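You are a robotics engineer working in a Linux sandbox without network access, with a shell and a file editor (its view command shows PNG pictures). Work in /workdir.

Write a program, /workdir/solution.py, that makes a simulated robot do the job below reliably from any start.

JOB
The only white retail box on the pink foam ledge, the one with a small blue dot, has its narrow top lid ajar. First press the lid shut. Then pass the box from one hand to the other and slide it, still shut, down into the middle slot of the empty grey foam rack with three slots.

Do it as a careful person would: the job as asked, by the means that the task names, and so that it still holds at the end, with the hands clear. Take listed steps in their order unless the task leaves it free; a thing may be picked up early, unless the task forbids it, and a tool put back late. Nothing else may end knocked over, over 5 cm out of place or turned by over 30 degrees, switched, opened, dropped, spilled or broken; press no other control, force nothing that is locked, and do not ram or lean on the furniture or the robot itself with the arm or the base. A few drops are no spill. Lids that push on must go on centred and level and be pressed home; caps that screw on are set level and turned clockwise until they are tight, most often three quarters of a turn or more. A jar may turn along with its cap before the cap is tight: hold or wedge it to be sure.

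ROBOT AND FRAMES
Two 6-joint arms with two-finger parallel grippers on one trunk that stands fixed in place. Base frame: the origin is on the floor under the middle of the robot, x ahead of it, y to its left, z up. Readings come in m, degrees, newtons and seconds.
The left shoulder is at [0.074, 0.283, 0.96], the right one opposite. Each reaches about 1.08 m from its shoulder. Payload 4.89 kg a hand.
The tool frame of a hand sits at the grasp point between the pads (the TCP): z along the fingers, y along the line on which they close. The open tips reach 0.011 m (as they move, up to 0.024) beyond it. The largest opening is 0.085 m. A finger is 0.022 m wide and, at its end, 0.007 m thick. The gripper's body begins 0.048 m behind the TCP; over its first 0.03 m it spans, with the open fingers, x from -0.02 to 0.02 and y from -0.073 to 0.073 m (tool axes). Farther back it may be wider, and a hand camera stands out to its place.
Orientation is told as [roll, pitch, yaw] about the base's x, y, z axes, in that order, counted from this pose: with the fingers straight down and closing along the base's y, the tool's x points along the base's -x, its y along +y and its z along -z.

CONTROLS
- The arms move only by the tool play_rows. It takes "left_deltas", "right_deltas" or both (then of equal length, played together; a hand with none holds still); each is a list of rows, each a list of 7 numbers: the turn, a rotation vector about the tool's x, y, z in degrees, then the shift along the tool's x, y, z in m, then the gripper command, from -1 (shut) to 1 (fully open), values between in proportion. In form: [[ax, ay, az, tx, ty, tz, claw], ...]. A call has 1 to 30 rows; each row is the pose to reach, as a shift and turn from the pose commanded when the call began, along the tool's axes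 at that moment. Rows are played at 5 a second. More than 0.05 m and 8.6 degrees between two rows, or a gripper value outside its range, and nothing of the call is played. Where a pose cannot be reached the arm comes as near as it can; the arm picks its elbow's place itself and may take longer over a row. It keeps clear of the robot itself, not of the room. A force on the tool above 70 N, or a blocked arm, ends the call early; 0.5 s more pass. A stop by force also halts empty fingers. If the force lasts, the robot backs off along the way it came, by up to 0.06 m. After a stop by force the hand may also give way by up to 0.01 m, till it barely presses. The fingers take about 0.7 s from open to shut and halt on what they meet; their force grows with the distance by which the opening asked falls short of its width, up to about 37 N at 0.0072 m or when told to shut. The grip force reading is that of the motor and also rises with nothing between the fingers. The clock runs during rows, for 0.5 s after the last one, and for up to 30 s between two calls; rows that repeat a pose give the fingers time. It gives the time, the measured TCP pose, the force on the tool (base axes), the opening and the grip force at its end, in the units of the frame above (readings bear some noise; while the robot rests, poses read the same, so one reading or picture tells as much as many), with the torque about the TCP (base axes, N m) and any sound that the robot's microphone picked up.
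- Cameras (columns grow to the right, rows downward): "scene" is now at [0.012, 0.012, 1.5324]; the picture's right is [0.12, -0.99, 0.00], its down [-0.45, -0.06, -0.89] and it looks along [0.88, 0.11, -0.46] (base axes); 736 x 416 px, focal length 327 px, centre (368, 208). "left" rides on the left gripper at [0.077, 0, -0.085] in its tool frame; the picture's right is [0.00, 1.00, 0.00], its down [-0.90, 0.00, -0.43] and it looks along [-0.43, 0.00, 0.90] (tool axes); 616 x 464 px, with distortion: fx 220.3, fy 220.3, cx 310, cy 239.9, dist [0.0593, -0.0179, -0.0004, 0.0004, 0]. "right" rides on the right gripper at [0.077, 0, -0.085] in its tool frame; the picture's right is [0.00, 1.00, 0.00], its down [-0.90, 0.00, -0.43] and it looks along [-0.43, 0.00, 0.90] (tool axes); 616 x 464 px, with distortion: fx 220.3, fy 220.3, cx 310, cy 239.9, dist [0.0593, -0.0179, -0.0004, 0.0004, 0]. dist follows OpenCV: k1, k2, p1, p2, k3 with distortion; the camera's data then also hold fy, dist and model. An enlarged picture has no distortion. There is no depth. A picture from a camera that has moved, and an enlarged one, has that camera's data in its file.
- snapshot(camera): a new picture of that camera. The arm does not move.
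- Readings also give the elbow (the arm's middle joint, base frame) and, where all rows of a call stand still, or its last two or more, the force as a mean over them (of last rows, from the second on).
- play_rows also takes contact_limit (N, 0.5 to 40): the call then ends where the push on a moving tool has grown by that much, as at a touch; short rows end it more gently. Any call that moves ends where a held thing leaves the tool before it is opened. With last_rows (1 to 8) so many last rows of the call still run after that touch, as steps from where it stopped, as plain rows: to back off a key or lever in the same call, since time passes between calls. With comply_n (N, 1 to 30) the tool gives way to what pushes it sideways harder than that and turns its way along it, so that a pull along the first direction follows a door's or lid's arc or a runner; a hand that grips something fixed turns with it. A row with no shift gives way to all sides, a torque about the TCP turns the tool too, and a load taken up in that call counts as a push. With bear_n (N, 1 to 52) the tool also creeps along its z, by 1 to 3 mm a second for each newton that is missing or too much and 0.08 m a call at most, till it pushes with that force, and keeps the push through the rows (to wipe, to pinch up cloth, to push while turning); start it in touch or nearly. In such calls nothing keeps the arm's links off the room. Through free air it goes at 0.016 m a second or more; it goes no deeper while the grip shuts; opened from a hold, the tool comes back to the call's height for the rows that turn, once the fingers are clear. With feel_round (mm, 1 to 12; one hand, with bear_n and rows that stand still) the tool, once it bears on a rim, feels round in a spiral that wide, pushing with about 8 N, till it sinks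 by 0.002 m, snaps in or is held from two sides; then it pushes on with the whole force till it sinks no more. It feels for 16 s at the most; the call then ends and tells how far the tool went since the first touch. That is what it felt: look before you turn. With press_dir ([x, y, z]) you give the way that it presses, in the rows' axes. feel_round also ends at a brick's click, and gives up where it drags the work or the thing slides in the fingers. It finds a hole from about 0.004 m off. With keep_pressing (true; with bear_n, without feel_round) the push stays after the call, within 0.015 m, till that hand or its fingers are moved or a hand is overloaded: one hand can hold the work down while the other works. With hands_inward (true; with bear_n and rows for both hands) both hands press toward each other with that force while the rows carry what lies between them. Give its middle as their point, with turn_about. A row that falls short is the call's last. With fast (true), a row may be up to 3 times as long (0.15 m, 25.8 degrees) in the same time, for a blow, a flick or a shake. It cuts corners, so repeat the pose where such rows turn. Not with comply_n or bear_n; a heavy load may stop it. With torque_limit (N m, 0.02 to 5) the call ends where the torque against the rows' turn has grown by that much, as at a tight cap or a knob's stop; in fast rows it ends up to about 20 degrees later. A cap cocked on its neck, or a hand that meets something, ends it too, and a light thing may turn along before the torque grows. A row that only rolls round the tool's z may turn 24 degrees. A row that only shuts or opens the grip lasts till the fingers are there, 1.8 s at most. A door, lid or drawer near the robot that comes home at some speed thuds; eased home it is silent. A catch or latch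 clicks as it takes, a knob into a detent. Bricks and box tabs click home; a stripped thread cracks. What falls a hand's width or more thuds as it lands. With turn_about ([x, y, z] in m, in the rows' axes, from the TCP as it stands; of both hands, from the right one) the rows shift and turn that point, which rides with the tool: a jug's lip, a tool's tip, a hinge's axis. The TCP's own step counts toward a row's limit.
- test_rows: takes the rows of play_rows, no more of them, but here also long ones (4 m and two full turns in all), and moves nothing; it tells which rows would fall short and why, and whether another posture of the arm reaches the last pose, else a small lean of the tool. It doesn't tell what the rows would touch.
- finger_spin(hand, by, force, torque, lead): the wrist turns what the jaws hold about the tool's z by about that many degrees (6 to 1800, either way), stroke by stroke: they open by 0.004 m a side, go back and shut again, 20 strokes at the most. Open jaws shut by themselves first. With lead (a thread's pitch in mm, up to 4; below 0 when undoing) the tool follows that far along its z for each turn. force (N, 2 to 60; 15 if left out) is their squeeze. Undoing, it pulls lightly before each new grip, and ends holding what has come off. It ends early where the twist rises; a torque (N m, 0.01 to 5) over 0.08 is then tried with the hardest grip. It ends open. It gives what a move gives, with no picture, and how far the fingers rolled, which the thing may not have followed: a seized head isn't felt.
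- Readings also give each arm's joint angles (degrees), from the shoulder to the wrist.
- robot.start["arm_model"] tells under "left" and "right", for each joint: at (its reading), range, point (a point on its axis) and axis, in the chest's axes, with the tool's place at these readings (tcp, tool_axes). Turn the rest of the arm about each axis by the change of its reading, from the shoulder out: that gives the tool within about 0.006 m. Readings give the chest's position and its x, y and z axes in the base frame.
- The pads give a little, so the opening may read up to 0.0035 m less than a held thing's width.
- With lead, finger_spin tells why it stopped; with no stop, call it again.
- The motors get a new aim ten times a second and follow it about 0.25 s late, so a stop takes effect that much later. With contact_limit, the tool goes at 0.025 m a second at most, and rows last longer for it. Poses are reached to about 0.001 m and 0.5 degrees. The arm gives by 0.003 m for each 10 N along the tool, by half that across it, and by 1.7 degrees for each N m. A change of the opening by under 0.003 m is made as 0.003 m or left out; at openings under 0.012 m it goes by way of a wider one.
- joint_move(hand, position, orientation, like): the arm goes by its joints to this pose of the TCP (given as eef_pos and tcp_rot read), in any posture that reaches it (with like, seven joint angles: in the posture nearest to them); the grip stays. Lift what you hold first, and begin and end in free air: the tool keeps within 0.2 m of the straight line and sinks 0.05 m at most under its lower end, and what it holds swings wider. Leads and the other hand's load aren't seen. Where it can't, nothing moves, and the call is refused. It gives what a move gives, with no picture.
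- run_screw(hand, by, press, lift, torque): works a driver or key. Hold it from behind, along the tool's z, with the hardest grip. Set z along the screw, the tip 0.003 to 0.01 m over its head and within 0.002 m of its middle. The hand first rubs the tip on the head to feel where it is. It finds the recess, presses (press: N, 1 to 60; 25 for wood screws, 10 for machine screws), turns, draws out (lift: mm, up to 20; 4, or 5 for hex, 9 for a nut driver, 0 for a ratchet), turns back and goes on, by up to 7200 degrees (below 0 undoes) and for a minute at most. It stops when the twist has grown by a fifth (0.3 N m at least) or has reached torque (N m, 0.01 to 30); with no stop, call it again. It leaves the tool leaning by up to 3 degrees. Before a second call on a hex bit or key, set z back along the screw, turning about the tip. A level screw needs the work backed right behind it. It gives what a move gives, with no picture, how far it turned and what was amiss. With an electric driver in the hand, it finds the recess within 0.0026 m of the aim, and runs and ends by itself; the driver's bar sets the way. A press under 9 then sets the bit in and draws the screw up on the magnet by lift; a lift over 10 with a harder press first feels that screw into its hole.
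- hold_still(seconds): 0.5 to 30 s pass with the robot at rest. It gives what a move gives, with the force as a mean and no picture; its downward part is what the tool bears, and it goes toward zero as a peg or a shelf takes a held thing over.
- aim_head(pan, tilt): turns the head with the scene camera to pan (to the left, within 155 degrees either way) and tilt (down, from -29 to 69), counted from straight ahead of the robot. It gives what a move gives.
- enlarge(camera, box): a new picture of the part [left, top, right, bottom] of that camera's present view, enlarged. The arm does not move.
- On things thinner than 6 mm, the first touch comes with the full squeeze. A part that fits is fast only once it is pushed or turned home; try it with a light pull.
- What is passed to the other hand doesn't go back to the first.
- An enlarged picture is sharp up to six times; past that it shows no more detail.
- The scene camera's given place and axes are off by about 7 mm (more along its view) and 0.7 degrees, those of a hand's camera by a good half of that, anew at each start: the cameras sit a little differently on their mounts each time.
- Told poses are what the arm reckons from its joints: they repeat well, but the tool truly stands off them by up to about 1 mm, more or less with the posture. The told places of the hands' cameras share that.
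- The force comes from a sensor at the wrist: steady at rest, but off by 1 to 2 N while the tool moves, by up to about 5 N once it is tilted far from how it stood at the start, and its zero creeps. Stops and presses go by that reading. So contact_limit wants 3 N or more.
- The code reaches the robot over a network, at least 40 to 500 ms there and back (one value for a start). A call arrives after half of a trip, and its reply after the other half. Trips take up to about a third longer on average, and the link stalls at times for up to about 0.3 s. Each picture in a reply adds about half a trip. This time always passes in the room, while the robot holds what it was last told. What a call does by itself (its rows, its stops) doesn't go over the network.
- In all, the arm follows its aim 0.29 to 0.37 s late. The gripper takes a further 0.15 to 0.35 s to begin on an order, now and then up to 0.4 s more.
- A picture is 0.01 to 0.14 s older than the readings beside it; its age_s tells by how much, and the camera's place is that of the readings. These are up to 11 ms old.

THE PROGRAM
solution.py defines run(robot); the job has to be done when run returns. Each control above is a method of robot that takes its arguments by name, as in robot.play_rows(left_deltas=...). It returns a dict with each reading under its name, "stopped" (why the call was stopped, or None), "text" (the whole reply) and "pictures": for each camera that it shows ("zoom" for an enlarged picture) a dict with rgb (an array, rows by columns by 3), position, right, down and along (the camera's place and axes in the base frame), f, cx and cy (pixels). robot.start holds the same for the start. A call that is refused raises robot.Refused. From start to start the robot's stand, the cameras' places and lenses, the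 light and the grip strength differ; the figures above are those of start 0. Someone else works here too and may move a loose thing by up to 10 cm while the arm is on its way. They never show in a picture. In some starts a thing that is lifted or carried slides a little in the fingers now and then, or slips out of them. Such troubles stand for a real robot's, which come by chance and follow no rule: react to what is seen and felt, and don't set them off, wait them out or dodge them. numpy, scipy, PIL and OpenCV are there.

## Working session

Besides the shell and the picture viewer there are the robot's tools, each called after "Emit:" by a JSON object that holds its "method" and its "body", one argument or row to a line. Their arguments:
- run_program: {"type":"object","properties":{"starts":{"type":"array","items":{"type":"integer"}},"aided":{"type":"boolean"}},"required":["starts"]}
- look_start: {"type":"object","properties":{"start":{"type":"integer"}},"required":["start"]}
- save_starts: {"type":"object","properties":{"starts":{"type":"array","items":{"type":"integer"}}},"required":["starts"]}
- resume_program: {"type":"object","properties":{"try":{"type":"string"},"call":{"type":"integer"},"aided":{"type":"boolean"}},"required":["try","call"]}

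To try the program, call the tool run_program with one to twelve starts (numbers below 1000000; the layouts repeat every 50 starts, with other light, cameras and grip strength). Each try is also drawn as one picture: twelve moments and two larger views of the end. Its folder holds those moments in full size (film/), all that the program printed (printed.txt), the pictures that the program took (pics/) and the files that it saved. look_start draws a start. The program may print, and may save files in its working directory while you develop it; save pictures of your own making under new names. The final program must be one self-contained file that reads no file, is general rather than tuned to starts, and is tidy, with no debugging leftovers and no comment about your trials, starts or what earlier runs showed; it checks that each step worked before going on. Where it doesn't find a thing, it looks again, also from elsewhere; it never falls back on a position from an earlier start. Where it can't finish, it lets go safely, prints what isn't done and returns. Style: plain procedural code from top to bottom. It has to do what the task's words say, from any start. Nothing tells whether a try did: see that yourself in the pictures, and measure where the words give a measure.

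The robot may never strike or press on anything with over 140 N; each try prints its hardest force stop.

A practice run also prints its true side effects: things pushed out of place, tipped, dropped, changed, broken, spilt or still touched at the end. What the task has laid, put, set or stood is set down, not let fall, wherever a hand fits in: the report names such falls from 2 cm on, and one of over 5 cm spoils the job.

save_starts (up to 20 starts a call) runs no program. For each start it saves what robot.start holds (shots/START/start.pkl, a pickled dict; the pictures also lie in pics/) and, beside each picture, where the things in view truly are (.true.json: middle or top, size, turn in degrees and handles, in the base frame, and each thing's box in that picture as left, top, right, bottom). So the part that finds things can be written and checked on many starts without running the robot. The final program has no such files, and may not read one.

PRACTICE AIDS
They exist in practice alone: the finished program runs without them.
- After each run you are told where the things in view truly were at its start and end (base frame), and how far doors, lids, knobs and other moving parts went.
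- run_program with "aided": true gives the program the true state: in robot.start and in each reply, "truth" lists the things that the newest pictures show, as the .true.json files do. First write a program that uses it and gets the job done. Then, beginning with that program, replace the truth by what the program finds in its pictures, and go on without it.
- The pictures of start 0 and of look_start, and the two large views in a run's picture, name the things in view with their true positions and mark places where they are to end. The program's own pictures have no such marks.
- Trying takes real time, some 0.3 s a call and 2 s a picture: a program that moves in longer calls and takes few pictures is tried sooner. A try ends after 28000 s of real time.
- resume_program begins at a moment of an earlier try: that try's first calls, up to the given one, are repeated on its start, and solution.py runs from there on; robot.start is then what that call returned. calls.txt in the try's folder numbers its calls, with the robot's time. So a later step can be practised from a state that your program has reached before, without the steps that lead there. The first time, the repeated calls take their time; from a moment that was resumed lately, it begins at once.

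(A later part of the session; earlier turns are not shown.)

View /tmp/ends.png

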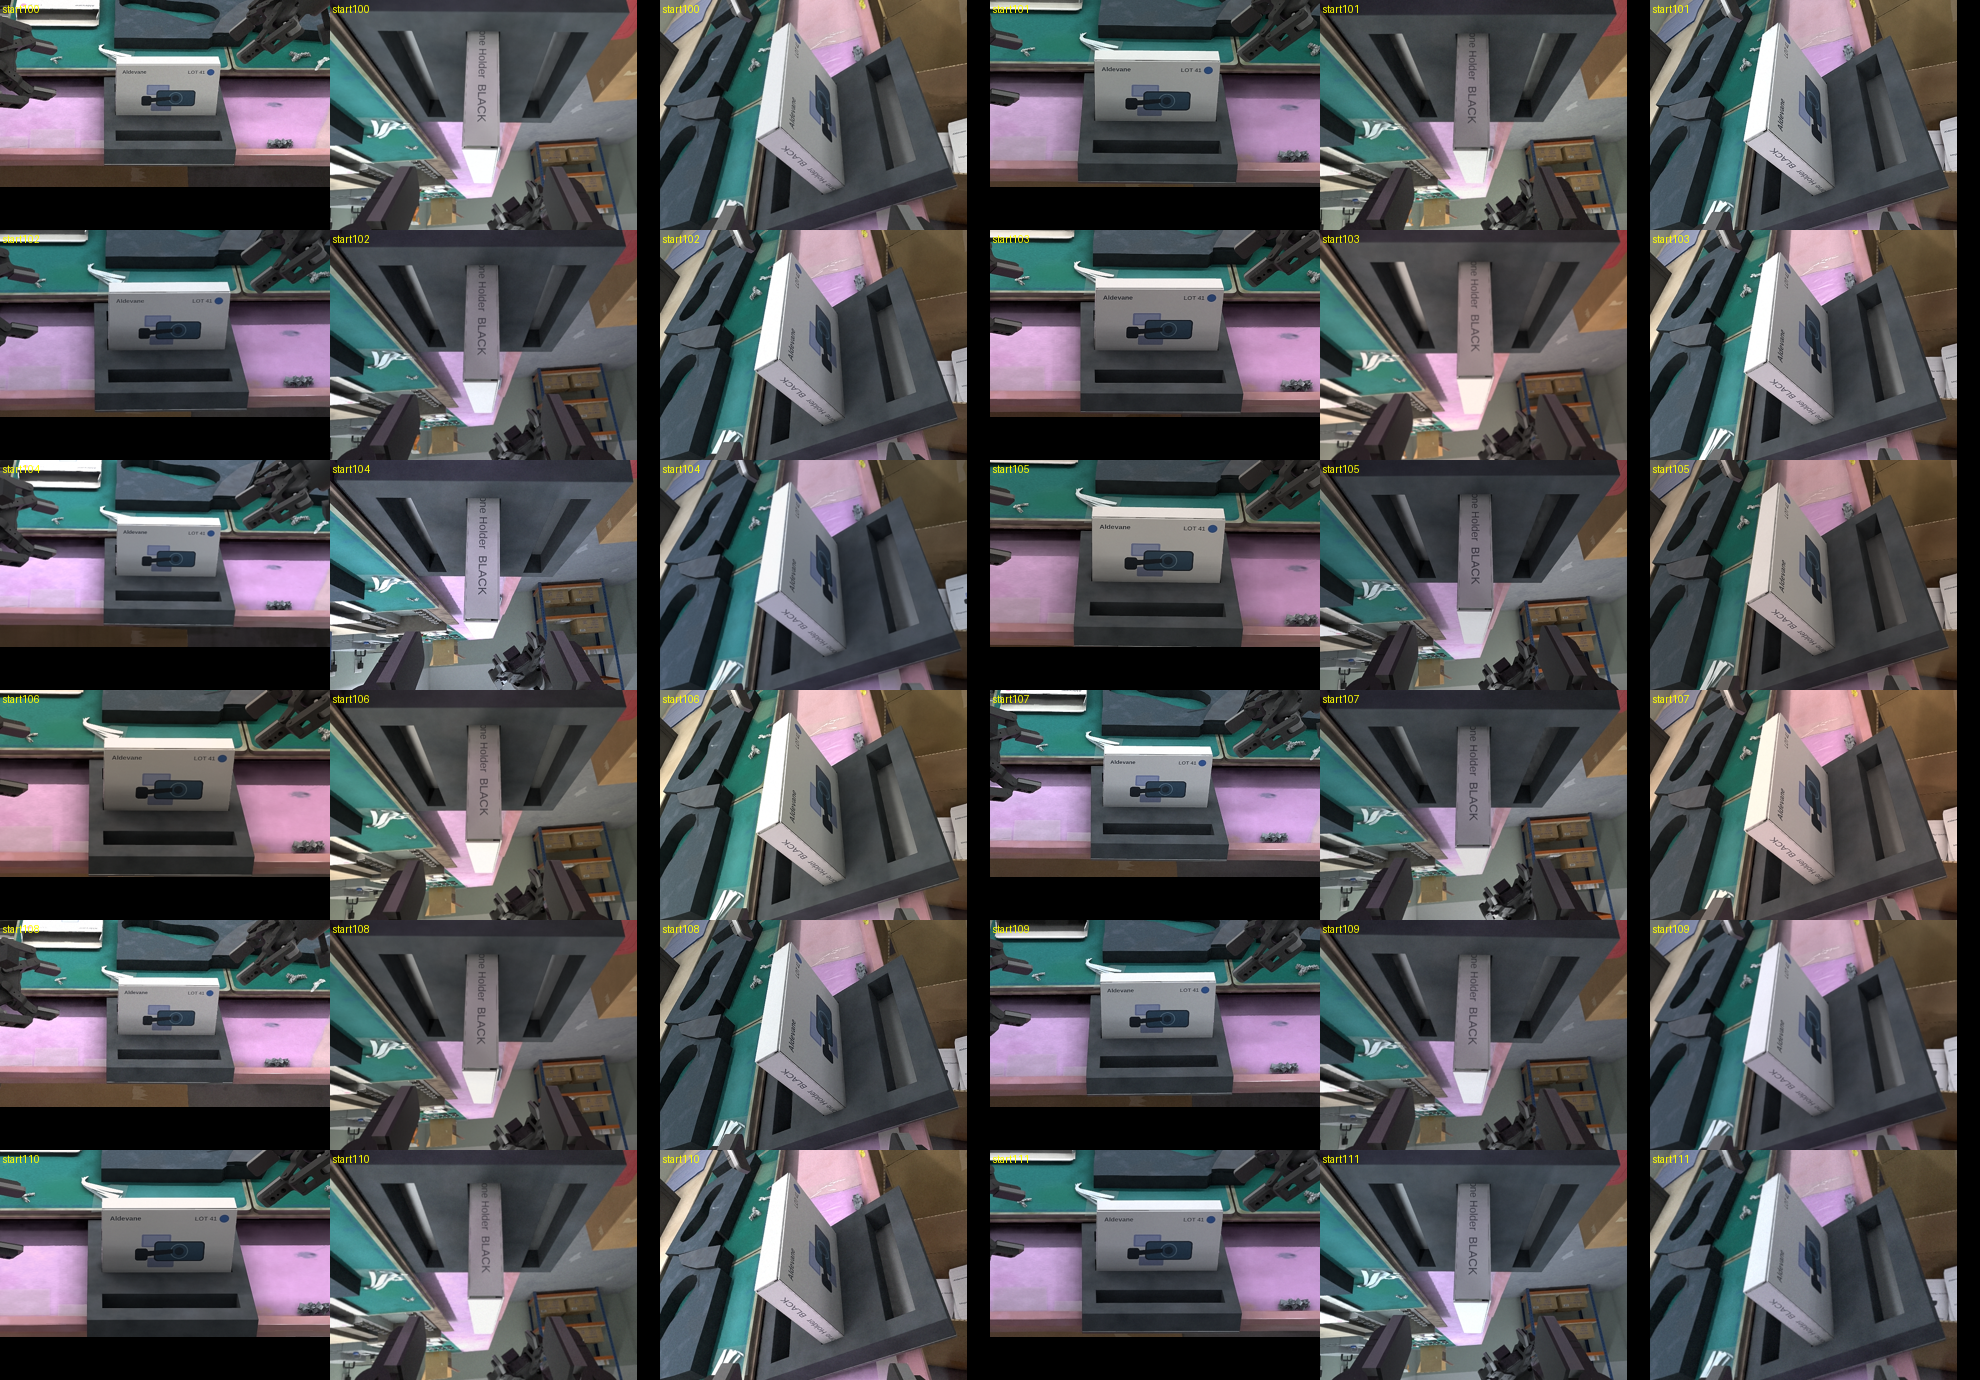

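Emit:
{"method": "run_program", "body": {
  "starts": [1215,2317,3422,4526,5630,6741,7853,8964,19075,20188,31299,42346]
}}

```text
start 1215: the program ran to its end; ended at 251 s after 250 calls; force stops 0; side effects: none; picture: runs/022_start1215/film.png
truly, at the start (base frame, m): blue-dot retail box lid middle [0.857, 0.158, 0.88], turned to 23.3 degrees (shut 0.0, open 110.0); blue-dot retail box middle [0.856, 0.158, 0.812], turned -72.0 degrees; middle rack slot top [0.865, -0.1, 0.762], turned -90.0 degrees; blue-dot retail box tuck tab middle [0.846, 0.155, 0.878], turned to 103.0 degrees (shut 90.0, open 22.0); mobile phone middle [0.856, 0.358, 0.754], turned -89.0 degrees
truly, at the end (base frame, m): blue-dot retail box lid middle [0.877, -0.1, 0.887], turned to -0.0 degrees (shut 0.0, open 110.0); blue-dot retail box middle [0.871, -0.1, 0.824], turned -90.0 degrees; middle rack slot top [0.865, -0.1, 0.762], turned -90.0 degrees; yellow film scrap middle [0.802, -0.425, 0.765], turned -90.0 degrees; yellow film scrap middle [0.797, -0.507, 0.767], turned -90.0 degrees
truly, parts that move: blue-dot retail box lid turns from 0 (shut) to 110 (open) degrees: 23.3 at the start, -0 to 23.3 on the way, -0 at the end; blue-dot retail box tuck tab turns from 90 (shut) to 22 (open) degrees: 103 at the start, 87.9 to 103 on the way, 88 at the end; blue-dot retail box left dust flap turns from 0 (shut) to 90 (open) degrees: 13.4 at the start, 0.9 to 13.4 on the way, 0.9 at the end; first green pallet slides from 0 (shut) to 343 (open) mm: -0 at the start, -0 to -0 on the way, -0 at the end; pink-dot retail box left dust flap turns from 0 (shut) to 90 (open) degrees: 80 at the start, 80 to 80 on the way, 80 at the end; pink-dot retail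 box tuck tab turns from 90 (shut) to 22 (open) degrees: 16 at the start, 16 to 16 on the way, 16 at the end; blue-dot retail box right dust flap turns from 0 (shut) to 90 (open) degrees: 13.4 at the start, 0.8 to 13.4 on the way, 0.9 at the end; second green pallet slides from 0 (shut) to 343 (open) mm: 0 at the start, 0 to 0 on the way, 0 at the end
Done: the box was shut and passed on, and sits in the middle slot.

start 2317: the program ran to its end; ended at 296 s after 294 calls; force stops 0; side effects: none; picture: runs/022_start2317/film.png
truly, at the start (base frame, m): blue-dot retail box lid middle [0.857, 0.208, 0.88], turned to 23.3 degrees (shut 0.0, open 110.0); blue-dot retail box middle [0.856, 0.208, 0.812], turned -72.0 degrees; middle rack slot top [0.865, -0.05, 0.762], turned -90.0 degrees; blue-dot retail box tuck tab middle [0.846, 0.205, 0.878], turned to 103.0 degrees (shut 90.0, open 22.0)
truly, at the end (base frame, m): blue-dot retail box lid middle [0.876, -0.05, 0.887], turned to -0.0 degrees (shut 0.0, open 110.0); blue-dot retail box middle [0.87, -0.05, 0.824], turned -90.0 degrees; middle rack slot top [0.865, -0.05, 0.762], turned -90.0 degrees; yellow film scrap middle [0.797, -0.457, 0.767], turned -90.0 degrees; yellow film scrap middle [0.802, -0.375, 0.765], turned -90.0 degrees
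truly, parts that move: blue-dot retail box lid turns from 0 (shut) to 110 (open) degrees: 23.3 at the start, -0 to 23.3 on the way, -0 at the end; blue-dot retail box tuck tab turns from 90 (shut) to 22 (open) degrees: 103 at the start, 87.9 to 103 on the way, 88 at the end; blue-dot retail box left dust flap turns from 0 (shut) to 90 (open) degrees: 13.4 at the start, 0.9 to 13.4 on the way, 0.9 at the end; first green pallet slides from 0 (shut) to 343 (open) mm: -0 at the start, -0 to -0 on the way, -0 at the end; blue-dot retail box right dust flap turns from 0 (shut) to 90 (open) degrees: 13.4 at the start, 0.8 to 13.4 on the way, 0.9 at the end; pink-dot retail box left dust flap turns from 0 (shut) to 90 (open) degrees: 80 at the start, 80 to 80 on the way, 80 at the end; pink-dot retail box tuck tab turns from 90 (shut) to 22 (open) degrees: 16 at the start, 16 to 16 on the way, 16 at the end; pink-dot retail box lid turns from 0 (shut) to 110 (open) degrees: 84.4 at the start, 84.4 to 84.4 on the way, 84.4 at the end
Trying to pass the box to the other hand: the box has slid in the fingers
Done: the box was shut and passed on, and sits in the middle slot.

start 3422: the program ran to its end; ended at 347 s after 266 calls; force stops 0; side effects: none; picture: runs/022_start3422/film.png
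truly, at the start (base frame, m): blue-dot retail box lid middle [0.807, 0.158, 0.88], turned to 23.3 degrees (shut 0.0, open 110.0); blue-dot retail box middle [0.806, 0.158, 0.812], turned -72.0 degrees; middle rack slot top [0.815, -0.1, 0.762], turned -90.0 degrees; blue-dot retail box tuck tab middle [0.796, 0.155, 0.878], turned to 103.0 degrees (shut 90.0, open 22.0); foam box rack middle [0.816, -0.1, 0.775], turned -90.0 degrees; grey tape ball middle [0.778, -0.289, 0.755], turned -90.0 degrees
truly, at the end (base frame, m): blue-dot retail box lid middle [0.826, -0.1, 0.887], turned to -0.0 degrees (shut 0.0, open 110.0); blue-dot retail box middle [0.82, -0.1, 0.824], turned -90.0 degrees; middle rack slot top [0.815, -0.1, 0.762], turned -90.0 degrees; yellow film scrap middle [0.752, -0.425, 0.765], turned -90.0 degrees; yellow film scrap middle [0.747, -0.507, 0.767], turned -90.0 degrees; grey tape ball middle [0.778, -0.289, 0.755], turned -90.0 degrees; yellow film scrap middle [0.746, -0.623, 0.765], turned -90.0 degrees
truly, parts that move: blue-dot retail box lid turns from 0 (shut) to 110 (open) degrees: 23.3 at the start, -0 to 23.3 on the way, -0 at the end; blue-dot retail box tuck tab turns from 90 (shut) to 22 (open) degrees: 103 at the start, 87.9 to 103 on the way, 88.1 at the end; blue-dot retail box left dust flap turns from 0 (shut) to 90 (open) degrees: 13.4 at the start, 0.9 to 13.4 on the way, 0.9 at the end; first green pallet slides from 0 (shut) to 343 (open) mm: -0 at the start, -0 to -0 on the way, -0 at the end; blue-dot retail box right dust flap turns from 0 (shut) to 90 (open) degrees: 13.4 at the start, 0.8 to 13.4 on the way, 0.9 at the end; pink-dot retail box left dust flap turns from 0 (shut) to 90 (open) degrees: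 80 at the start, 80 to 80 on the way, 80 at the end; pink-dot retail box tuck tab turns from 90 (shut) to 22 (open) degrees: 16 at the start, 16 to 16 on the way, 16 at the end; pink-dot retail box lid turns from 0 (shut) to 110 (open) degrees: 84.4 at the start, 84.4 to 84.4 on the way, 84.4 at the end
Done: the box was shut and passed on, and sits in the middle slot.

start 4526: the program ran to its end; ended at 247 s after 246 calls; force stops 0; side effects: none; picture: runs/022_start4526/film.png
truly, at the start (base frame, m): blue-dot retail box lid middle [0.807, 0.158, 0.88], turned to 23.3 degrees (shut 0.0, open 110.0); blue-dot retail box middle [0.806, 0.158, 0.812], turned -72.0 degrees; middle rack slot top [0.815, -0.1, 0.762], turned -90.0 degrees; blue-dot retail box left dust flap middle [0.783, 0.227, 0.876], turned to 13.4 degrees (shut 0.0, open 90.0); mobile phone middle [0.806, 0.358, 0.754], turned -89.0 degrees; blue-dot retail box tuck tab middle [0.796, 0.155, 0.878], turned to 103.0 degrees (shut 90.0, open 22.0); foam box rack middle [0.816, -0.1, 0.775], turned -90.0 degrees; grey tape ball middle [0.778, -0.289, 0.755], turned -90.0 degrees
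truly, at the end (base frame, m): blue-dot retail box lid middle [0.826, -0.101, 0.887], turned to -0.0 degrees (shut 0.0, open 110.0); blue-dot retail box middle [0.82, -0.101, 0.824], turned -90.0 degrees; middle rack slot top [0.815, -0.1, 0.762], turned -90.0 degrees; yellow film scrap middle [0.752, -0.425, 0.765], turned -90.0 degrees; yellow film scrap middle [0.747, -0.507, 0.767], turned -90.0 degrees; grey tape ball middle [0.778, -0.289, 0.755], turned -90.0 degrees; yellow film scrap middle [0.746, -0.623, 0.765], turned -90.0 degrees
truly, parts that move: blue-dot retail box lid turns from 0 (shut) to 110 (open) degrees: 23.3 at the start, -0 to 23.3 on the way, -0 at the end; blue-dot retail box left dust flap turns from 0 (shut) to 90 (open) degrees: 13.4 at the start, 0.9 to 13.4 on the way, 0.9 at the end; blue-dot retail box tuck tab turns from 90 (shut) to 22 (open) degrees: 103 at the start, 87.9 to 103 on the way, 88.1 at the end; first green pallet slides from 0 (shut) to 343 (open) mm: -0 at the start, -0 to -0 on the way, -0 at the end; pink-dot retail box left dust flap turns from 0 (shut) to 90 (open) degrees: 80 at the start, 80 to 80 on the way, 80 at the end; blue-dot retail box right dust flap turns from 0 (shut) to 90 (open) degrees: 13.4 at the start, 0.8 to 13.4 on the way, 0.9 at the end; second green pallet slides from 0 (shut) to 343 (open) mm: 0 at the start, 0 to 0 on the way, 0 at the end; pink-dot retail box tuck tab turns from 90 (shut) to 22 (open) degrees: 16 at the start, 16 to 16 on the way, 16 at the end
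Done: the box was shut and passed on, and sits in the middle slot.

start 5630: the program ran to its end; ended at 176 s after 100 calls; force stops 0; side effects: none; picture: runs/022_start5630/film.png
truly, at the start (base frame, m): blue-dot retail box lid middle [0.857, 0.158, 0.88], turned to 23.3 degrees (shut 0.0, open 110.0); blue-dot retail box middle [0.856, 0.158, 0.812], turned -72.0 degrees; middle rack slot top [0.865, -0.1, 0.762], turned -90.0 degrees; grey tape ball middle [0.828, -0.289, 0.755], turned -90.0 degrees; foam box rack middle [0.866, -0.1, 0.775], turned -90.0 degrees; yellow film scrap middle [0.802, -0.425, 0.765], turned -90.0 degrees; blue-dot retail box tuck tab middle [0.846, 0.155, 0.878], turned to 103.0 degrees (shut 90.0, open 22.0)
truly, at the end (base frame, m): blue-dot retail box lid middle [0.857, 0.158, 0.88], turned to 23.3 degrees (shut 0.0, open 110.0); blue-dot retail box middle [0.856, 0.158, 0.812], turned -72.0 degrees; middle rack slot top [0.865, -0.1, 0.762], turned -90.0 degrees; yellow film scrap middle [0.802, -0.425, 0.765], turned -90.0 degrees; yellow film scrap middle [0.797, -0.507, 0.767], turned -90.0 degrees
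truly, parts that move: blue-dot retail box lid turns from 0 (shut) to 110 (open) degrees: 23.3 at the start, 23.3 to 23.3 on the way, 23.3 at the end; blue-dot retail box tuck tab turns from 90 (shut) to 22 (open) degrees: 103 at the start, 103 to 103 on the way, 103 at the end; blue-dot retail box left dust flap turns from 0 (shut) to 90 (open) degrees: 13.4 at the start, 13.4 to 13.4 on the way, 13.4 at the end; first green pallet slides from 0 (shut) to 343 (open) mm: -0 at the start, -0 to -0 on the way, -0 at the end; blue-dot retail box right dust flap turns from 0 (shut) to 90 (open) degrees: 13.4 at the start, 13.4 to 13.4 on the way, 13.4 at the end; pink-dot retail box left dust flap turns from 0 (shut) to 90 (open) degrees: 80 at the start, 80 to 80 on the way, 80 at the end
Trying to find the box and the rack: the right camera does not see the rack where it was
Trying to find the box and the rack: the right camera does not see the rack where it was
Trying to find the box and the rack: the right camera does not see the rack where it was
Trying to find the box and the rack: the right camera does not see the rack where it was
Trying to find the box and the rack: the right camera does not see the rack where it was
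Not done: find the box and the rack; press the lid shut; pass the box to the other hand; slide the box into the middle slot; leave the box shut, with the hands clear

start 6741: the program ran to its end; ended at 187 s after 100 calls; force stops 0; side effects: none; picture: runs/022_start6741/film.png
truly, at the start (base frame, m): blue-dot retail box lid middle [0.857, 0.158, 0.88], turned to 23.3 degrees (shut 0.0, open 110.0); blue-dot retail box middle [0.856, 0.158, 0.812], turned -72.0 degrees; middle rack slot top [0.865, -0.1, 0.762], turned -90.0 degrees; grey tape ball middle [0.828, -0.289, 0.755], turned -90.0 degrees; foam box rack middle [0.866, -0.1, 0.775], turned -90.0 degrees; yellow film scrap middle [0.802, -0.425, 0.765], turned -90.0 degrees; blue-dot retail box tuck tab middle [0.846, 0.155, 0.878], turned to 103.0 degrees (shut 90.0, open 22.0); blue-dot retail box right dust flap middle [0.878, 0.089, 0.876], turned to 13.4 degrees (shut 0.0, open 90.0); yellow film scrap middle [0.797, -0.507, 0.767], turned -90.0 degrees; white backing scrap middle [1.014, -0.358, 0.8], turned -90.0 degrees; white backing scrap middle [0.996, -0.392, 0.799], turned -90.0 degrees; mobile phone middle [0.856, 0.358, 0.754], turned -89.0 degrees; backing strip hank middle [1.019, -0.018, 0.801], turned -90.0 degrees
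truly, at the end (base frame, m): blue-dot retail box lid middle [0.857, 0.158, 0.88], turned to 23.3 degrees (shut 0.0, open 110.0); blue-dot retail box middle [0.856, 0.158, 0.812], turned -72.0 degrees; middle rack slot top [0.865, -0.1, 0.762], turned -90.0 degrees; yellow film scrap middle [0.802, -0.425, 0.765], turned -90.0 degrees; yellow film scrap middle [0.797, -0.507, 0.767], turned -90.0 degrees
truly, parts that move: blue-dot retail box lid turns from 0 (shut) to 110 (open) degrees: 23.3 at the start, 23.3 to 23.3 on the way, 23.3 at the end; blue-dot retail box tuck tab turns from 90 (shut) to 22 (open) degrees: 103 at the start, 103 to 103 on the way, 103 at the end; blue-dot retail box right dust flap turns from 0 (shut) to 90 (open) degrees: 13.4 at the start, 13.4 to 13.4 on the way, 13.4 at the end; blue-dot retail box left dust flap turns from 0 (shut) to 90 (open) degrees: 13.4 at the start, 13.4 to 13.4 on the way, 13.4 at the end; first green pallet slides from 0 (shut) to 343 (open) mm: -0 at the start, -0 to -0 on the way, -0 at the end; pink-dot retail box left dust flap turns from 0 (shut) to 90 (open) degrees: 80 at the start, 80 to 80 on the way, 80 at the end
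Trying to find the box and the rack: the right camera does not see the rack where it was
Trying to find the box and the rack: the right camera does not see the rack where it was
Trying to find the box and the rack: the right camera does not see the rack where it was
Trying to find the box and the rack: the right camera does not see the rack where it was
Trying to find the box and the rack: the right camera does not see the rack where it was
Not done: find the box and the rack; press the lid shut; pass the box to the other hand; slide the box into the middle slot; leave the box shut, with the hands clear

start 7853: the program ran to its end; ended at 332 s after 242 calls; force stops 0; side effects: none; picture: runs/022_start7853/film.png
truly, at the start (base frame, m): blue-dot retail box lid middle [0.857, 0.159, 0.88], turned to 23.3 degrees (shut 0.0, open 110.0); blue-dot retail box middle [0.856, 0.158, 0.812], turned -72.0 degrees; middle rack slot top [0.865, -0.1, 0.762], turned -90.0 degrees; blue-dot retail box tuck tab middle [0.846, 0.155, 0.878], turned to 103.0 degrees (shut 90.0, open 22.0); mobile phone middle [0.856, 0.358, 0.754], turned -89.0 degrees
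truly, at the end (base frame, m): blue-dot retail box lid middle [0.876, -0.101, 0.887], turned to -0.0 degrees (shut 0.0, open 110.0); blue-dot retail box middle [0.87, -0.101, 0.824], turned -90.0 degrees; middle rack slot top [0.865, -0.1, 0.762], turned -90.0 degrees; yellow film scrap middle [0.802, -0.425, 0.765], turned -90.0 degrees; yellow film scrap middle [0.797, -0.507, 0.767], turned -90.0 degrees
truly, parts that move: blue-dot retail box lid turns from 0 (shut) to 110 (open) degrees: 23.3 at the start, -0 to 23.3 on the way, -0 at the end; blue-dot retail box tuck tab turns from 90 (shut) to 22 (open) degrees: 103 at the start, 87.9 to 103 on the way, 88 at the end; blue-dot retail box left dust flap turns from 0 (shut) to 90 (open) degrees: 13.4 at the start, 0.9 to 13.4 on the way, 0.9 at the end; first green pallet slides from 0 (shut) to 343 (open) mm: -0 at the start, -0 to -0 on the way, -0 at the end; pink-dot retail box left dust flap turns from 0 (shut) to 90 (open) degrees: 80 at the start, 80 to 80 on the way, 80 at the end; pink-dot retail box tuck tab turns from 90 (shut) to 22 (open) degrees: 16 at the start, 16 to 16 on the way, 16 at the end; blue-dot retail box right dust flap turns from 0 (shut) to 90 (open) degrees: 13.4 at the start, 0.8 to 13.4 on the way, 0.9 at the end; second green pallet slides from 0 (shut) to 343 (open) mm: 0 at the start, 0 to 0 on the way, 0 at the end
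Done: the box was shut and passed on, and sits in the middle slot.

start 8964: the program ran to its end; ended at 281 s after 250 calls; force stops 0; side effects: none; picture: runs/022_start8964/film.png
truly, at the start (base frame, m): blue-dot retail box lid middle [0.807, 0.158, 0.88], turned to 23.3 degrees (shut 0.0, open 110.0); blue-dot retail box middle [0.806, 0.158, 0.812], turned -72.0 degrees; middle rack slot top [0.815, -0.1, 0.762], turned -90.0 degrees; blue-dot retail box tuck tab middle [0.796, 0.155, 0.878], turned to 103.0 degrees (shut 90.0, open 22.0); mobile phone middle [0.806, 0.358, 0.754], turned -89.0 degrees; foam box rack middle [0.816, -0.1, 0.775], turned -90.0 degrees; grey tape ball middle [0.778, -0.289, 0.755], turned -90.0 degrees; white backing scrap middle [0.956, 0.089, 0.799], turned -90.0 degrees
truly, at the end (base frame, m): blue-dot retail box lid middle [0.826, -0.101, 0.887], turned to -0.0 degrees (shut 0.0, open 110.0); blue-dot retail box middle [0.82, -0.101, 0.824], turned -90.0 degrees; middle rack slot top [0.815, -0.1, 0.762], turned -90.0 degrees; yellow film scrap middle [0.752, -0.425, 0.765], turned -90.0 degrees; yellow film scrap middle [0.747, -0.507, 0.767], turned -90.0 degrees; grey tape ball middle [0.778, -0.289, 0.755], turned -90.0 degrees
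truly, parts that move: blue-dot retail box lid turns from 0 (shut) to 110 (open) degrees: 23.3 at the start, -0 to 23.3 on the way, -0 at the end; blue-dot retail box tuck tab turns from 90 (shut) to 22 (open) degrees: 103 at the start, 87.9 to 103 on the way, 88 at the end; blue-dot retail box left dust flap turns from 0 (shut) to 90 (open) degrees: 13.4 at the start, 0.9 to 13.4 on the way, 0.9 at the end; first green pallet slides from 0 (shut) to 343 (open) mm: -0 at the start, -0 to -0 on the way, -0 at the end; pink-dot retail box left dust flap turns from 0 (shut) to 90 (open) degrees: 80 at the start, 80 to 80 on the way, 80 at the end; blue-dot retail box right dust flap turns from 0 (shut) to 90 (open) degrees: 13.4 at the start, 0.8 to 13.4 on the way, 0.9 at the end; second green pallet slides from 0 (shut) to 343 (open) mm: 0 at the start, 0 to 0 on the way, 0 at the end; pink-dot retail box tuck tab turns from 90 (shut) to 22 (open) degrees: 16 at the start, 16 to 16 on the way, 16 at the end
Done: the box was shut and passed on, and sits in the middle slot.

start 19075: the program ran to its end; ended at 347 s after 330 calls; force stops 0; side effects: none; picture: runs/022_start19075/film.png
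truly, at the start (base frame, m): blue-dot retail box lid middle [0.857, 0.208, 0.88], turned to 23.3 degrees (shut 0.0, open 110.0); blue-dot retail box middle [0.856, 0.208, 0.812], turned -72.0 degrees; middle rack slot top [0.865, -0.05, 0.762], turned -90.0 degrees; blue-dot retail box tuck tab middle [0.846, 0.205, 0.878], turned to 103.0 degrees (shut 90.0, open 22.0); foam box rack middle [0.866, -0.05, 0.775], turned -90.0 degrees
truly, at the end (base frame, m): blue-dot retail box lid middle [0.876, -0.05, 0.887], turned to -0.0 degrees (shut 0.0, open 110.0); blue-dot retail box middle [0.87, -0.05, 0.824], turned -90.0 degrees; middle rack slot top [0.865, -0.05, 0.762], turned -90.0 degrees; yellow film scrap middle [0.797, -0.457, 0.767], turned -90.0 degrees; yellow film scrap middle [0.802, -0.375, 0.765], turned -90.0 degrees
truly, parts that move: blue-dot retail box lid turns from 0 (shut) to 110 (open) degrees: 23.3 at the start, -0 to 23.3 on the way, -0 at the end; blue-dot retail box tuck tab turns from 90 (shut) to 22 (open) degrees: 103 at the start, 87.9 to 103 on the way, 88 at the end; blue-dot retail box left dust flap turns from 0 (shut) to 90 (open) degrees: 13.4 at the start, 0.9 to 13.4 on the way, 0.9 at the end; first green pallet slides from 0 (shut) to 343 (open) mm: -0 at the start, -0 to -0 on the way, -0 at the end; pink-dot retail box left dust flap turns from 0 (shut) to 90 (open) degrees: 80 at the start, 80 to 80 on the way, 80 at the end; blue-dot retail box right dust flap turns from 0 (shut) to 90 (open) degrees: 13.4 at the start, 0.8 to 13.4 on the way, 0.9 at the end; second green pallet slides from 0 (shut) to 343 (open) mm: 0 at the start, 0 to 0 on the way, 0 at the end; pink-dot retail box tuck tab turns from 90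 (shut) to 22 (open) degrees: 16 at the start, 16 to 16 on the way, 16 at the end
Trying to find the box and the rack: the right camera does not see the rack where it was
Trying to find the box and the rack: the right camera does not see the rack where it was
Trying to find the box and the rack: the right camera does not see the rack where it was
Trying to find the box and the rack: the right camera does not see the rack where it was
Done: the box was shut and passed on, and sits in the middle slot.

start 20188: the program ran to its end; ended at 330 s after 252 calls; force stops 0; side effects: none; picture: runs/022_start20188/film.png
truly, at the start (base frame, m): blue-dot retail box lid middle [0.857, 0.158, 0.88], turned to 23.3 degrees (shut 0.0, open 110.0); blue-dot retail box middle [0.856, 0.158, 0.812], turned -72.0 degrees; middle rack slot top [0.865, -0.1, 0.762], turned -90.0 degrees; mobile phone middle [0.856, 0.358, 0.754], turned -89.0 degrees; blue-dot retail box tuck tab middle [0.846, 0.155, 0.878], turned to 103.0 degrees (shut 90.0, open 22.0); foam box rack middle [0.866, -0.1, 0.775], turned -90.0 degrees
truly, at the end (base frame, m): blue-dot retail box lid middle [0.876, -0.099, 0.887], turned to -0.0 degrees (shut 0.0, open 110.0); blue-dot retail box middle [0.87, -0.099, 0.824], turned -90.0 degrees; middle rack slot top [0.865, -0.1, 0.762], turned -90.0 degrees; yellow film scrap middle [0.802, -0.425, 0.765], turned -90.0 degrees; yellow film scrap middle [0.797, -0.507, 0.767], turned -90.0 degrees
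truly, parts that move: blue-dot retail box lid turns from 0 (shut) to 110 (open) degrees: 23.3 at the start, -0 to 23.3 on the way, -0 at the end; blue-dot retail box tuck tab turns from 90 (shut) to 22 (open) degrees: 103 at the start, 87.9 to 103 on the way, 88.1 at the end; blue-dot retail box left dust flap turns from 0 (shut) to 90 (open) degrees: 13.4 at the start, 0.9 to 13.4 on the way, 0.9 at the end; first green pallet slides from 0 (shut) to 343 (open) mm: -0 at the start, -0 to -0 on the way, -0 at the end; pink-dot retail box left dust flap turns from 0 (shut) to 90 (open) degrees: 80 at the start, 80 to 80 on the way, 80 at the end; pink-dot retail box tuck tab turns from 90 (shut) to 22 (open) degrees: 16 at the start, 16 to 16 on the way, 16 at the end; pink-dot retail box lid turns from 0 (shut) to 110 (open) degrees: 84.4 at the start, 84.4 to 84.4 on the way, 84.4 at the end; blue-dot retail box right dust flap turns from 0 (shut) to 90 (open) degrees: 13.4 at the start, 0.8 to 13.4 on the way, 0.9 at the end
Done: the box was shut and passed on, and sits in the middle slot.

start 31299: the program ran to its end; ended at 397 s after 250 calls; force stops 0; side effects: none; picture: runs/022_start31299/film.png
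truly, at the start (base frame, m): blue-dot retail box lid middle [0.857, 0.158, 0.88], turned to 23.3 degrees (shut 0.0, open 110.0); blue-dot retail box middle [0.856, 0.158, 0.812], turned -72.0 degrees; middle rack slot top [0.865, -0.1, 0.762], turned -90.0 degrees; grey tape ball middle [0.828, -0.289, 0.755], turned -90.0 degrees; foam box rack middle [0.866, -0.1, 0.775], turned -90.0 degrees; yellow film scrap middle [0.802, -0.425, 0.765], turned -90.0 degrees; blue-dot retail box tuck tab middle [0.846, 0.155, 0.878], turned to 103.0 degrees (shut 90.0, open 22.0)
truly, at the end (base frame, m): blue-dot retail box lid middle [0.876, -0.101, 0.887], turned to -0.0 degrees (shut 0.0, open 110.0); blue-dot retail box middle [0.87, -0.101, 0.824], turned -90.0 degrees; middle rack slot top [0.865, -0.1, 0.762], turned -90.0 degrees; yellow film scrap middle [0.802, -0.425, 0.765], turned -90.0 degrees; yellow film scrap middle [0.797, -0.507, 0.767], turned -90.0 degrees
truly, parts that move: blue-dot retail box lid turns from 0 (shut) to 110 (open) degrees: 23.3 at the start, -0 to 23.3 on the way, -0 at the end; blue-dot retail box tuck tab turns from 90 (shut) to 22 (open) degrees: 103 at the start, 87.9 to 103 on the way, 88 at the end; blue-dot retail box left dust flap turns from 0 (shut) to 90 (open) degrees: 13.4 at the start, 0.9 to 13.4 on the way, 0.9 at the end; first green pallet slides from 0 (shut) to 343 (open) mm: -0 at the start, -0 to -0 on the way, -0 at the end; pink-dot retail box left dust flap turns from 0 (shut) to 90 (open) degrees: 80 at the start, 80 to 80 on the way, 80 at the end; blue-dot retail box right dust flap turns from 0 (shut) to 90 (open) degrees: 13.4 at the start, 0.8 to 13.4 on the way, 0.9 at the end; pink-dot retail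 box tuck tab turns from 90 (shut) to 22 (open) degrees: 16 at the start, 16 to 16 on the way, 16 at the end; pink-dot retail box lid turns from 0 (shut) to 110 (open) degrees: 84.4 at the start, 84.4 to 84.4 on the way, 84.4 at the end
Done: the box was shut and passed on, and sits in the middle slot.

start 42346: the program ran to its end; ended at 245 s after 242 calls; force stops 0; side effects: none; picture: runs/022_start42346/film.png
truly, at the start (base frame, m): blue-dot retail box lid middle [0.857, 0.158, 0.88], turned to 23.3 degrees (shut 0.0, open 110.0); blue-dot retail box middle [0.856, 0.158, 0.812], turned -72.0 degrees; middle rack slot top [0.865, -0.1, 0.762], turned -90.0 degrees; blue-dot retail box left dust flap middle [0.833, 0.227, 0.876], turned to 13.4 degrees (shut 0.0, open 90.0); blue-dot retail box tuck tab middle [0.846, 0.155, 0.878], turned to 103.0 degrees (shut 90.0, open 22.0); mobile phone middle [0.856, 0.358, 0.754], turned -89.0 degrees; foam box rack middle [0.866, -0.1, 0.775], turned -90.0 degrees; grey tape ball middle [0.828, -0.289, 0.755], turned -90.0 degrees
truly, at the end (base frame, m): blue-dot retail box lid middle [0.875, -0.1, 0.887], turned to -0.0 degrees (shut 0.0, open 110.0); blue-dot retail box middle [0.87, -0.1, 0.824], turned -90.0 degrees; middle rack slot top [0.865, -0.1, 0.762], turned -90.0 degrees; yellow film scrap middle [0.802, -0.425, 0.765], turned -90.0 degrees; yellow film scrap middle [0.797, -0.507, 0.767], turned -90.0 degrees
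truly, parts that move: blue-dot retail box lid turns from 0 (shut) to 110 (open) degrees: 23.3 at the start, -0 to 23.3 on the way, -0 at the end; blue-dot retail box left dust flap turns from 0 (shut) to 90 (open) degrees: 13.4 at the start, 0.9 to 13.4 on the way, 0.9 at the end; blue-dot retail box tuck tab turns from 90 (shut) to 22 (open) degrees: 103 at the start, 87.9 to 103 on the way, 88 at the end; first green pallet slides from 0 (shut) to 343 (open) mm: -0 at the start, -0 to -0 on the way, -0 at the end; blue-dot retail box right dust flap turns from 0 (shut) to 90 (open) degrees: 13.4 at the start, 0.8 to 13.4 on the way, 0.9 at the end; pink-dot retail box left dust flap turns from 0 (shut) to 90 (open) degrees: 80 at the start, 80 to 80 on the way, 80 at the end; second green pallet slides from 0 (shut) to 343 (open) mm: 0 at the start, 0 to 0 on the way, 0 at the end; pink-dot retail box tuck tab turns from 90 (shut) to 22 (open) degrees: 16 at the start, 16 to 16 on the way, 16 at the end
Done: the box was shut and passed on, and sits in the middle slot.
```

```bash
cd /workdir && sed -n 1,45p runs/022_start5630/calls.txt | cut -c1-170; ls runs/022_start5630/pics | grep png | head -40 | tr '\n' ' '; echo; sed -n 1,30p runs/022_start6741/calls.txt | cut -c1-120; cat runs/022_start5630/pics/$(ls runs/022_start5630/pics | grep zoom.json | head -1); ls *.py
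```

```text
1 2.6 s play_rows
2 4.9 s play_rows
3 6.4 s aim_head
4 6.7 s snapshot
5 8.1 s snapshot
6 8.6 s enlarge
7 10.7 s aim_head
8 11.0 s snapshot
9 12.3 s snapshot
10 12.8 s enlarge
11 14.8 s hold_still
12 15.1 s snapshot
13 15.6 s enlarge
14 23.6 s play_rows
15 25.1 s hold_still
16 25.4 s snapshot
17 25.9 s enlarge
18 29.9 s play_rows
19 35.7 s play_rows
20 37.0 s play_rows
21 38.4 s play_rows
22 39.8 s play_rows
23 41.1 s aim_head
24 41.4 s snapshot
25 42.8 s snapshot
26 43.3 s enlarge
27 45.6 s aim_head
28 45.9 s snapshot
29 47.2 s snapshot
30 47.7 s enlarge
31 49.6 s hold_still
32 50.0 s snapshot
33 50.5 s enlarge
34 58.5 s play_rows
35 60.0 s hold_still
36 60.3 s snapshot
37 60.9 s enlarge
38 64.8 s play_rows
39 70.6 s play_rows
40 72.0 s play_rows
41 73.3 s play_rows
42 74.7 s play_rows
43 76.0 s aim_head
44 76.3 s snapshot
45 77.7 s snapshot
000_left.png 000_right.png 000_scene.png 005_scene.png 006_scene.png 007_zoom.png 009_scene.png 010_scene.png 011_zoom.png 013_scene.png 014_zoom.png 018_right.png 019_zoom.png 029_scene.png 030_scene.png 031_zoom.png 033_scene.png 034_scene.png 035_zoom.png 037_scene.png 038_zoom.png 042_right.png 043_zoom.png 053_scene.png 054_scene.png 055_zoom.png 057_scene.png 058_scene.png 059_zoom.png 061_scene.png 062_zoom.png 066_right.png 067_zoom.png 076_scene.png 077_scene.png 078_zoom.png 080_scene.png 081_scene.png 082_zoom.png 084_scene.png 
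1 3.4 s play_rows
2 6.0 s play_rows
3 7.5 s aim_head
4 8.0 s snapshot
5 9.3 s snapshot
6 9.9 s enlarge
7 12.1 s aim_head
8 12.5 s snapshot
9 13.8 s snapshot
10 14.4 s enlarge
11 16.5 s hold_still
12 16.9 s snapshot
13 17.6 s enlarge
14 25.7 s play_rows
15 27.1 s hold_still
16 27.5 s snapshot
17 28.1 s enlarge
18 32.4 s play_rows
19 38.4 s play_rows
20 39.9 s play_rows
21 41.6 s play_rows
22 43.1 s play_rows
23 44.6 s aim_head
24 45.0 s snapshot
25 46.4 s snapshot
26 47.0 s enlarge
27 49.3 s aim_head
28 49.7 s snapshot
29 51.1 s snapshot
30 51.7 s enlarge
{"position": [0.0081, -0.0001, 1.5173], "right": [-0.0012, -1.0, 0.0], "down": [-0.589, 0.0007, -0.8082], "along": [0.8082, -0.0009, -0.589], "f": 1923.8, "cx": 192.7, "cy": 107.0, "age_s": 0.042}debug_tail.py
dev.py
endsheet.py
exp2.py
exp_tail.py
inject.py
kin.py
main.py
mont.py
p1_vision.py
p2_task.py
rp.py
solution.py
t1.py
t10.py
t11.py
t2.py
t3.py
t4.py
t5.py
t6.py
t7.py
t8.py
t9.py
tab.py
```

```bash
cd /workdir && cat rp.py debug_tail.py; cat t11.py | head -60; nproc
```

```text
"""replay stored fits: python3 rp.py runs/X n [model]"""
import sys,pickle,glob,cv2,numpy as np, main as S
from dev import load
np.set_printoptions(precision=2,suppress=True,linewidth=200)
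U=np.r_[1000,1000,1000,57.3,57.3,57.3]
def fits(d): return pickle.load(open(d+'/fits.pkl','rb'))
def views(d,f):
    out=[]
    for v in f['views']:
        p=load(sorted(glob.glob(f"{d}/pics/*_zoom.png"),key=lambda s:int(s.split('/')[-1].split('_')[0]))[v['n']]); out.append(dict(v,image=S.view_of(p,np.zeros(6),[])['image']))
    return out
def model(f): return S.BOX if f['model']=='box' else S.RACK
def one(view,model,e,pose):
    keep=model['edges']; model['edges']=e[None]
    try: return S.find_edges(view,model,pose,0.001,pose)
    finally: model['edges']=keep
def overlay(view,model,pose):
    im=np.clip(view["image"][:,:,::-1],0,255).astype(np.uint8).copy()
    for e in model["edges"]:
        o,w,J,sp=one(view,model,e,pose)
        if len(o):
            u=S.project(view,S.apply(pose,e[0]))[0]
            cv2.circle(im,tuple(int(round(a)) for a in u),1,(0,255,0) if w[0]>0.2 and abs(o[0])<0.6*sp[0] else (0,0,255),-1)
    return im
if __name__=='__main__':
    from mont import mont
    d=sys.argv[1]; F=fits(d); ims=[]
    for a in sys.argv[2:]:
        n,m=int(a.rstrip('br')),a[-1]
        groups={}
        for f in F:
            if f['n']==n and f['model'][0]==m: groups.setdefault(tuple(v['n'] for v in f['views']),[]).append(f)
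        for g in groups.values():
            f=max(g,key=lambda f:f['share'])
            ims+=[(f"{v['n']} {f['model']} {f['share']:.2f}",overlay(v,model(f),f['pose'])) for v in views(d,f)]
    mont(ims,'/tmp/m.png')


# ======================= development logging (not in the final program)
import time as _time
np.set_printoptions(precision=2, suppress=True, linewidth=200)
_L = {"f": None, "job": None, "truth": {}, "n": 0, "fits": []}
_U = np.r_[1000, 1000, 1000, 57.3, 57.3, 57.3]
def _log(*a):
    job = _L["job"]
    _L["f"].write(f"{job['readings']['t']:6.1f} #{_L['n']:<4d}" + " ".join(str(x) for x in a) + "\n"); _L["f"].flush()
def _fmt(p):
    e = Rotation.from_matrix(p[:3, :3]).as_euler("ZYX", degrees=True)
    return f"[{p[0,3]*1000:.1f} {p[1,3]*1000:.1f} {p[2,3]*1000:.1f} | yaw {e[0]:.1f} inpl {e[1]:.1f} lean {e[2]:.1f}]"
def _tr():
    T = _L["truth"]; b = T.get("blue-dot retail box"); l = T.get("blue-dot retail box lid")
    return "" if not b else f"TRUE {b['centre']} yaw {b['yaw']} tilt {b['tilt']} lid {l and l['now']}"
_ask = ask
def ask(job, control, **k):
    _L["job"] = job; _L["n"] += 1; _L["z"] = _L.get("z", -1) + (control == "enlarge")
    r = _ask(job, control, **k)
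    for t in r.get("truth") or []: _L["truth"][t["name"]] = t
    heard = [l for l in r["text"].split("\n") if "heard" in l]
    if r.get("stopped") or heard: _log("   !", control, r.get("stopped"), heard)
    return r
_fit = fit_edges
def fit_edges(views, model, guess, doubt, reach=0.008):
    p, s = _fit(views, model, guess, doubt, reach); _L["fits"].append(round(float(s), 2)); return p, s
_far = fit_against_rack
def fit_against_rack(*a):
    p, s = _far(*a); _L["fits"].append(round(float(s), 2)); return p, s
def _wrap(name, after=None, before=None):
    f = globals()[name]
    def g(*a, **k):
        if before: _log(before(*a, **k))
        n = len(_L["fits"])
        try: r = f(*a, **k)
        except Trouble as e:
            _log("  X", name, e, _L["fits"][n:][-9:] if after else ""); raise
        if after: _log(after(r, *a, **k), _L["fits"][n:][-9:] or "")
        return r
    globals()[name] = g
_wrap("confirm", lambda r, job, m, g: f"  confirm {m['name']} {None if r is None else _fmt(r)}")
_wrap("track", lambda r, job, m, hands=(): f"  track {m['name']} {list(hands)} moved {r[0]*1000:.1f} {_fmt(job[m['name']])} {_tr() if m is BOX else ''}")
_wrap("sight_rack", lambda r, job, c: f"  sight {c} {_fmt(job['rack'])}")
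_wrap("measure_at_slot", lambda r, job, d: "  rel None" if not r else f"  rel {_fmt(np.linalg.solve(job['rack'], job['box']))} feet {((feet_in_rack(job) - BOX_FEET * [1, 1, 0])[[0, 3]] * 1000).ravel()} F {job['readings'][job['taker'] + '_contact_force']} {_tr()}")
_wrap("lid_angle", lambda r, *a: f"  lid {r}")
_wrap("feel", lambda r, job, h, g, *a: f"  feel {h} {r} short {step_between(tool_pose(job, h), g) * _U} F {job['readings'][h + '_contact_force']}")
_wrap("set_fingers", lambda r, job, h, w: f"  fingers {h} {w*1000:.1f} -> {job['readings'][h + '_width']*1000:.1f} {job['readings'][h + '_gripper_force']}N")
_wrap("survey", lambda r, job: f"SURVEY rack {_fmt(job['rack'])} box {_fmt(job['box'])} " + str({k: v * _U for k, v in job['mount_errors'].items()}))
for _n in ("shut_lid", "pass_box", "rack_box", "finish", "let_go", "pick_up", "close_on_box", "set_down", "withdraw", "line_up", "slide_in"):
    _wrap(_n, before=lambda job, *a, _n=_n: f"{_n.upper()} {a}")
_wrap("move")
_ls = least_squares
def least_squares(*a, **k):
    r = _ls(*a, **k); _log("  calib rms", np.sqrt(np.mean(r.fun ** 2))); return r
_run = run
def run(robot):
    _L["f"] = open("log.txt", "w"); t = _time.process_time()
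    _run(robot)
    _log("END cpu", round(_time.process_time() - t, 1))
import pickle as _pickle
_fit2 = fit_edges
_L["store"] = []
def fit_edges(views, model, guess, doubt, reach=0.008):
    p, s = _fit2(views, model, guess, doubt, reach)
    _L["store"].append({"n": _L["n"], "model": model["name"], "guess": guess, "doubt": doubt, "reach": reach, "pose": p, "share": s,
                        "views": [{k: v for k, v in view.items() if k != "image"} | {"solids": list(view["solids"])} for view in views]})
    return p, s
_view_of = view_of
def view_of(picture, *a):
    return dict(_view_of(picture, *a), n=_L.get("z", -1))
_run2 = run
def run(robot):
    try: _run2(robot)
    finally: _pickle.dump(_L["store"], open("fits.pkl", "wb"))
import sys,rp,numpy as np,main as S,glob,pickle
out=[]
for d in sorted(glob.glob('runs/01[458]_*')):
    F=[f for f in rp.fits(d) if f['model']=='box' and f['doubt'][0]==0.05]
    n=F[0]['n']; f=max((f for f in F if f['n']==n),key=lambda f:f['share']); v=rp.views(d,f)[0]
    pts=S.apply(f['pose'],np.array([[S.DOT_CENTRE,S.DOT_CENTRE-0.018*S.Z]]))
    dot,card=S.colours_at(v,S.project(v,pts)[0])[0]; r,g,b=dot/card
    out.append(f"{b/r:.1f}/{b/g:.2f}")
print(' '.join(out))
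out=[]
for k in sorted(glob.glob('shots/*/start.pkl'),key=lambda s:int(s.split('/')[1])):
    p=pickle.load(open(k,'rb'))['pictures']['scene']; v=S.view_of(p,np.zeros(6),[])
    r,g,b=v['image'].transpose(2,0,1); m=np.minimum(r,b)>1.08*g+4
    s=S.ledge_sight(v); c=v['camera'][:3,3]
    hit=None if s is None else c+s*(0.76-c[2])/s[2]
    out.append(f"{k.split('/')[1]}:{m.sum()}:{None if s is None else round(hit[0],2)}")
print(' '.join(out))
2
```

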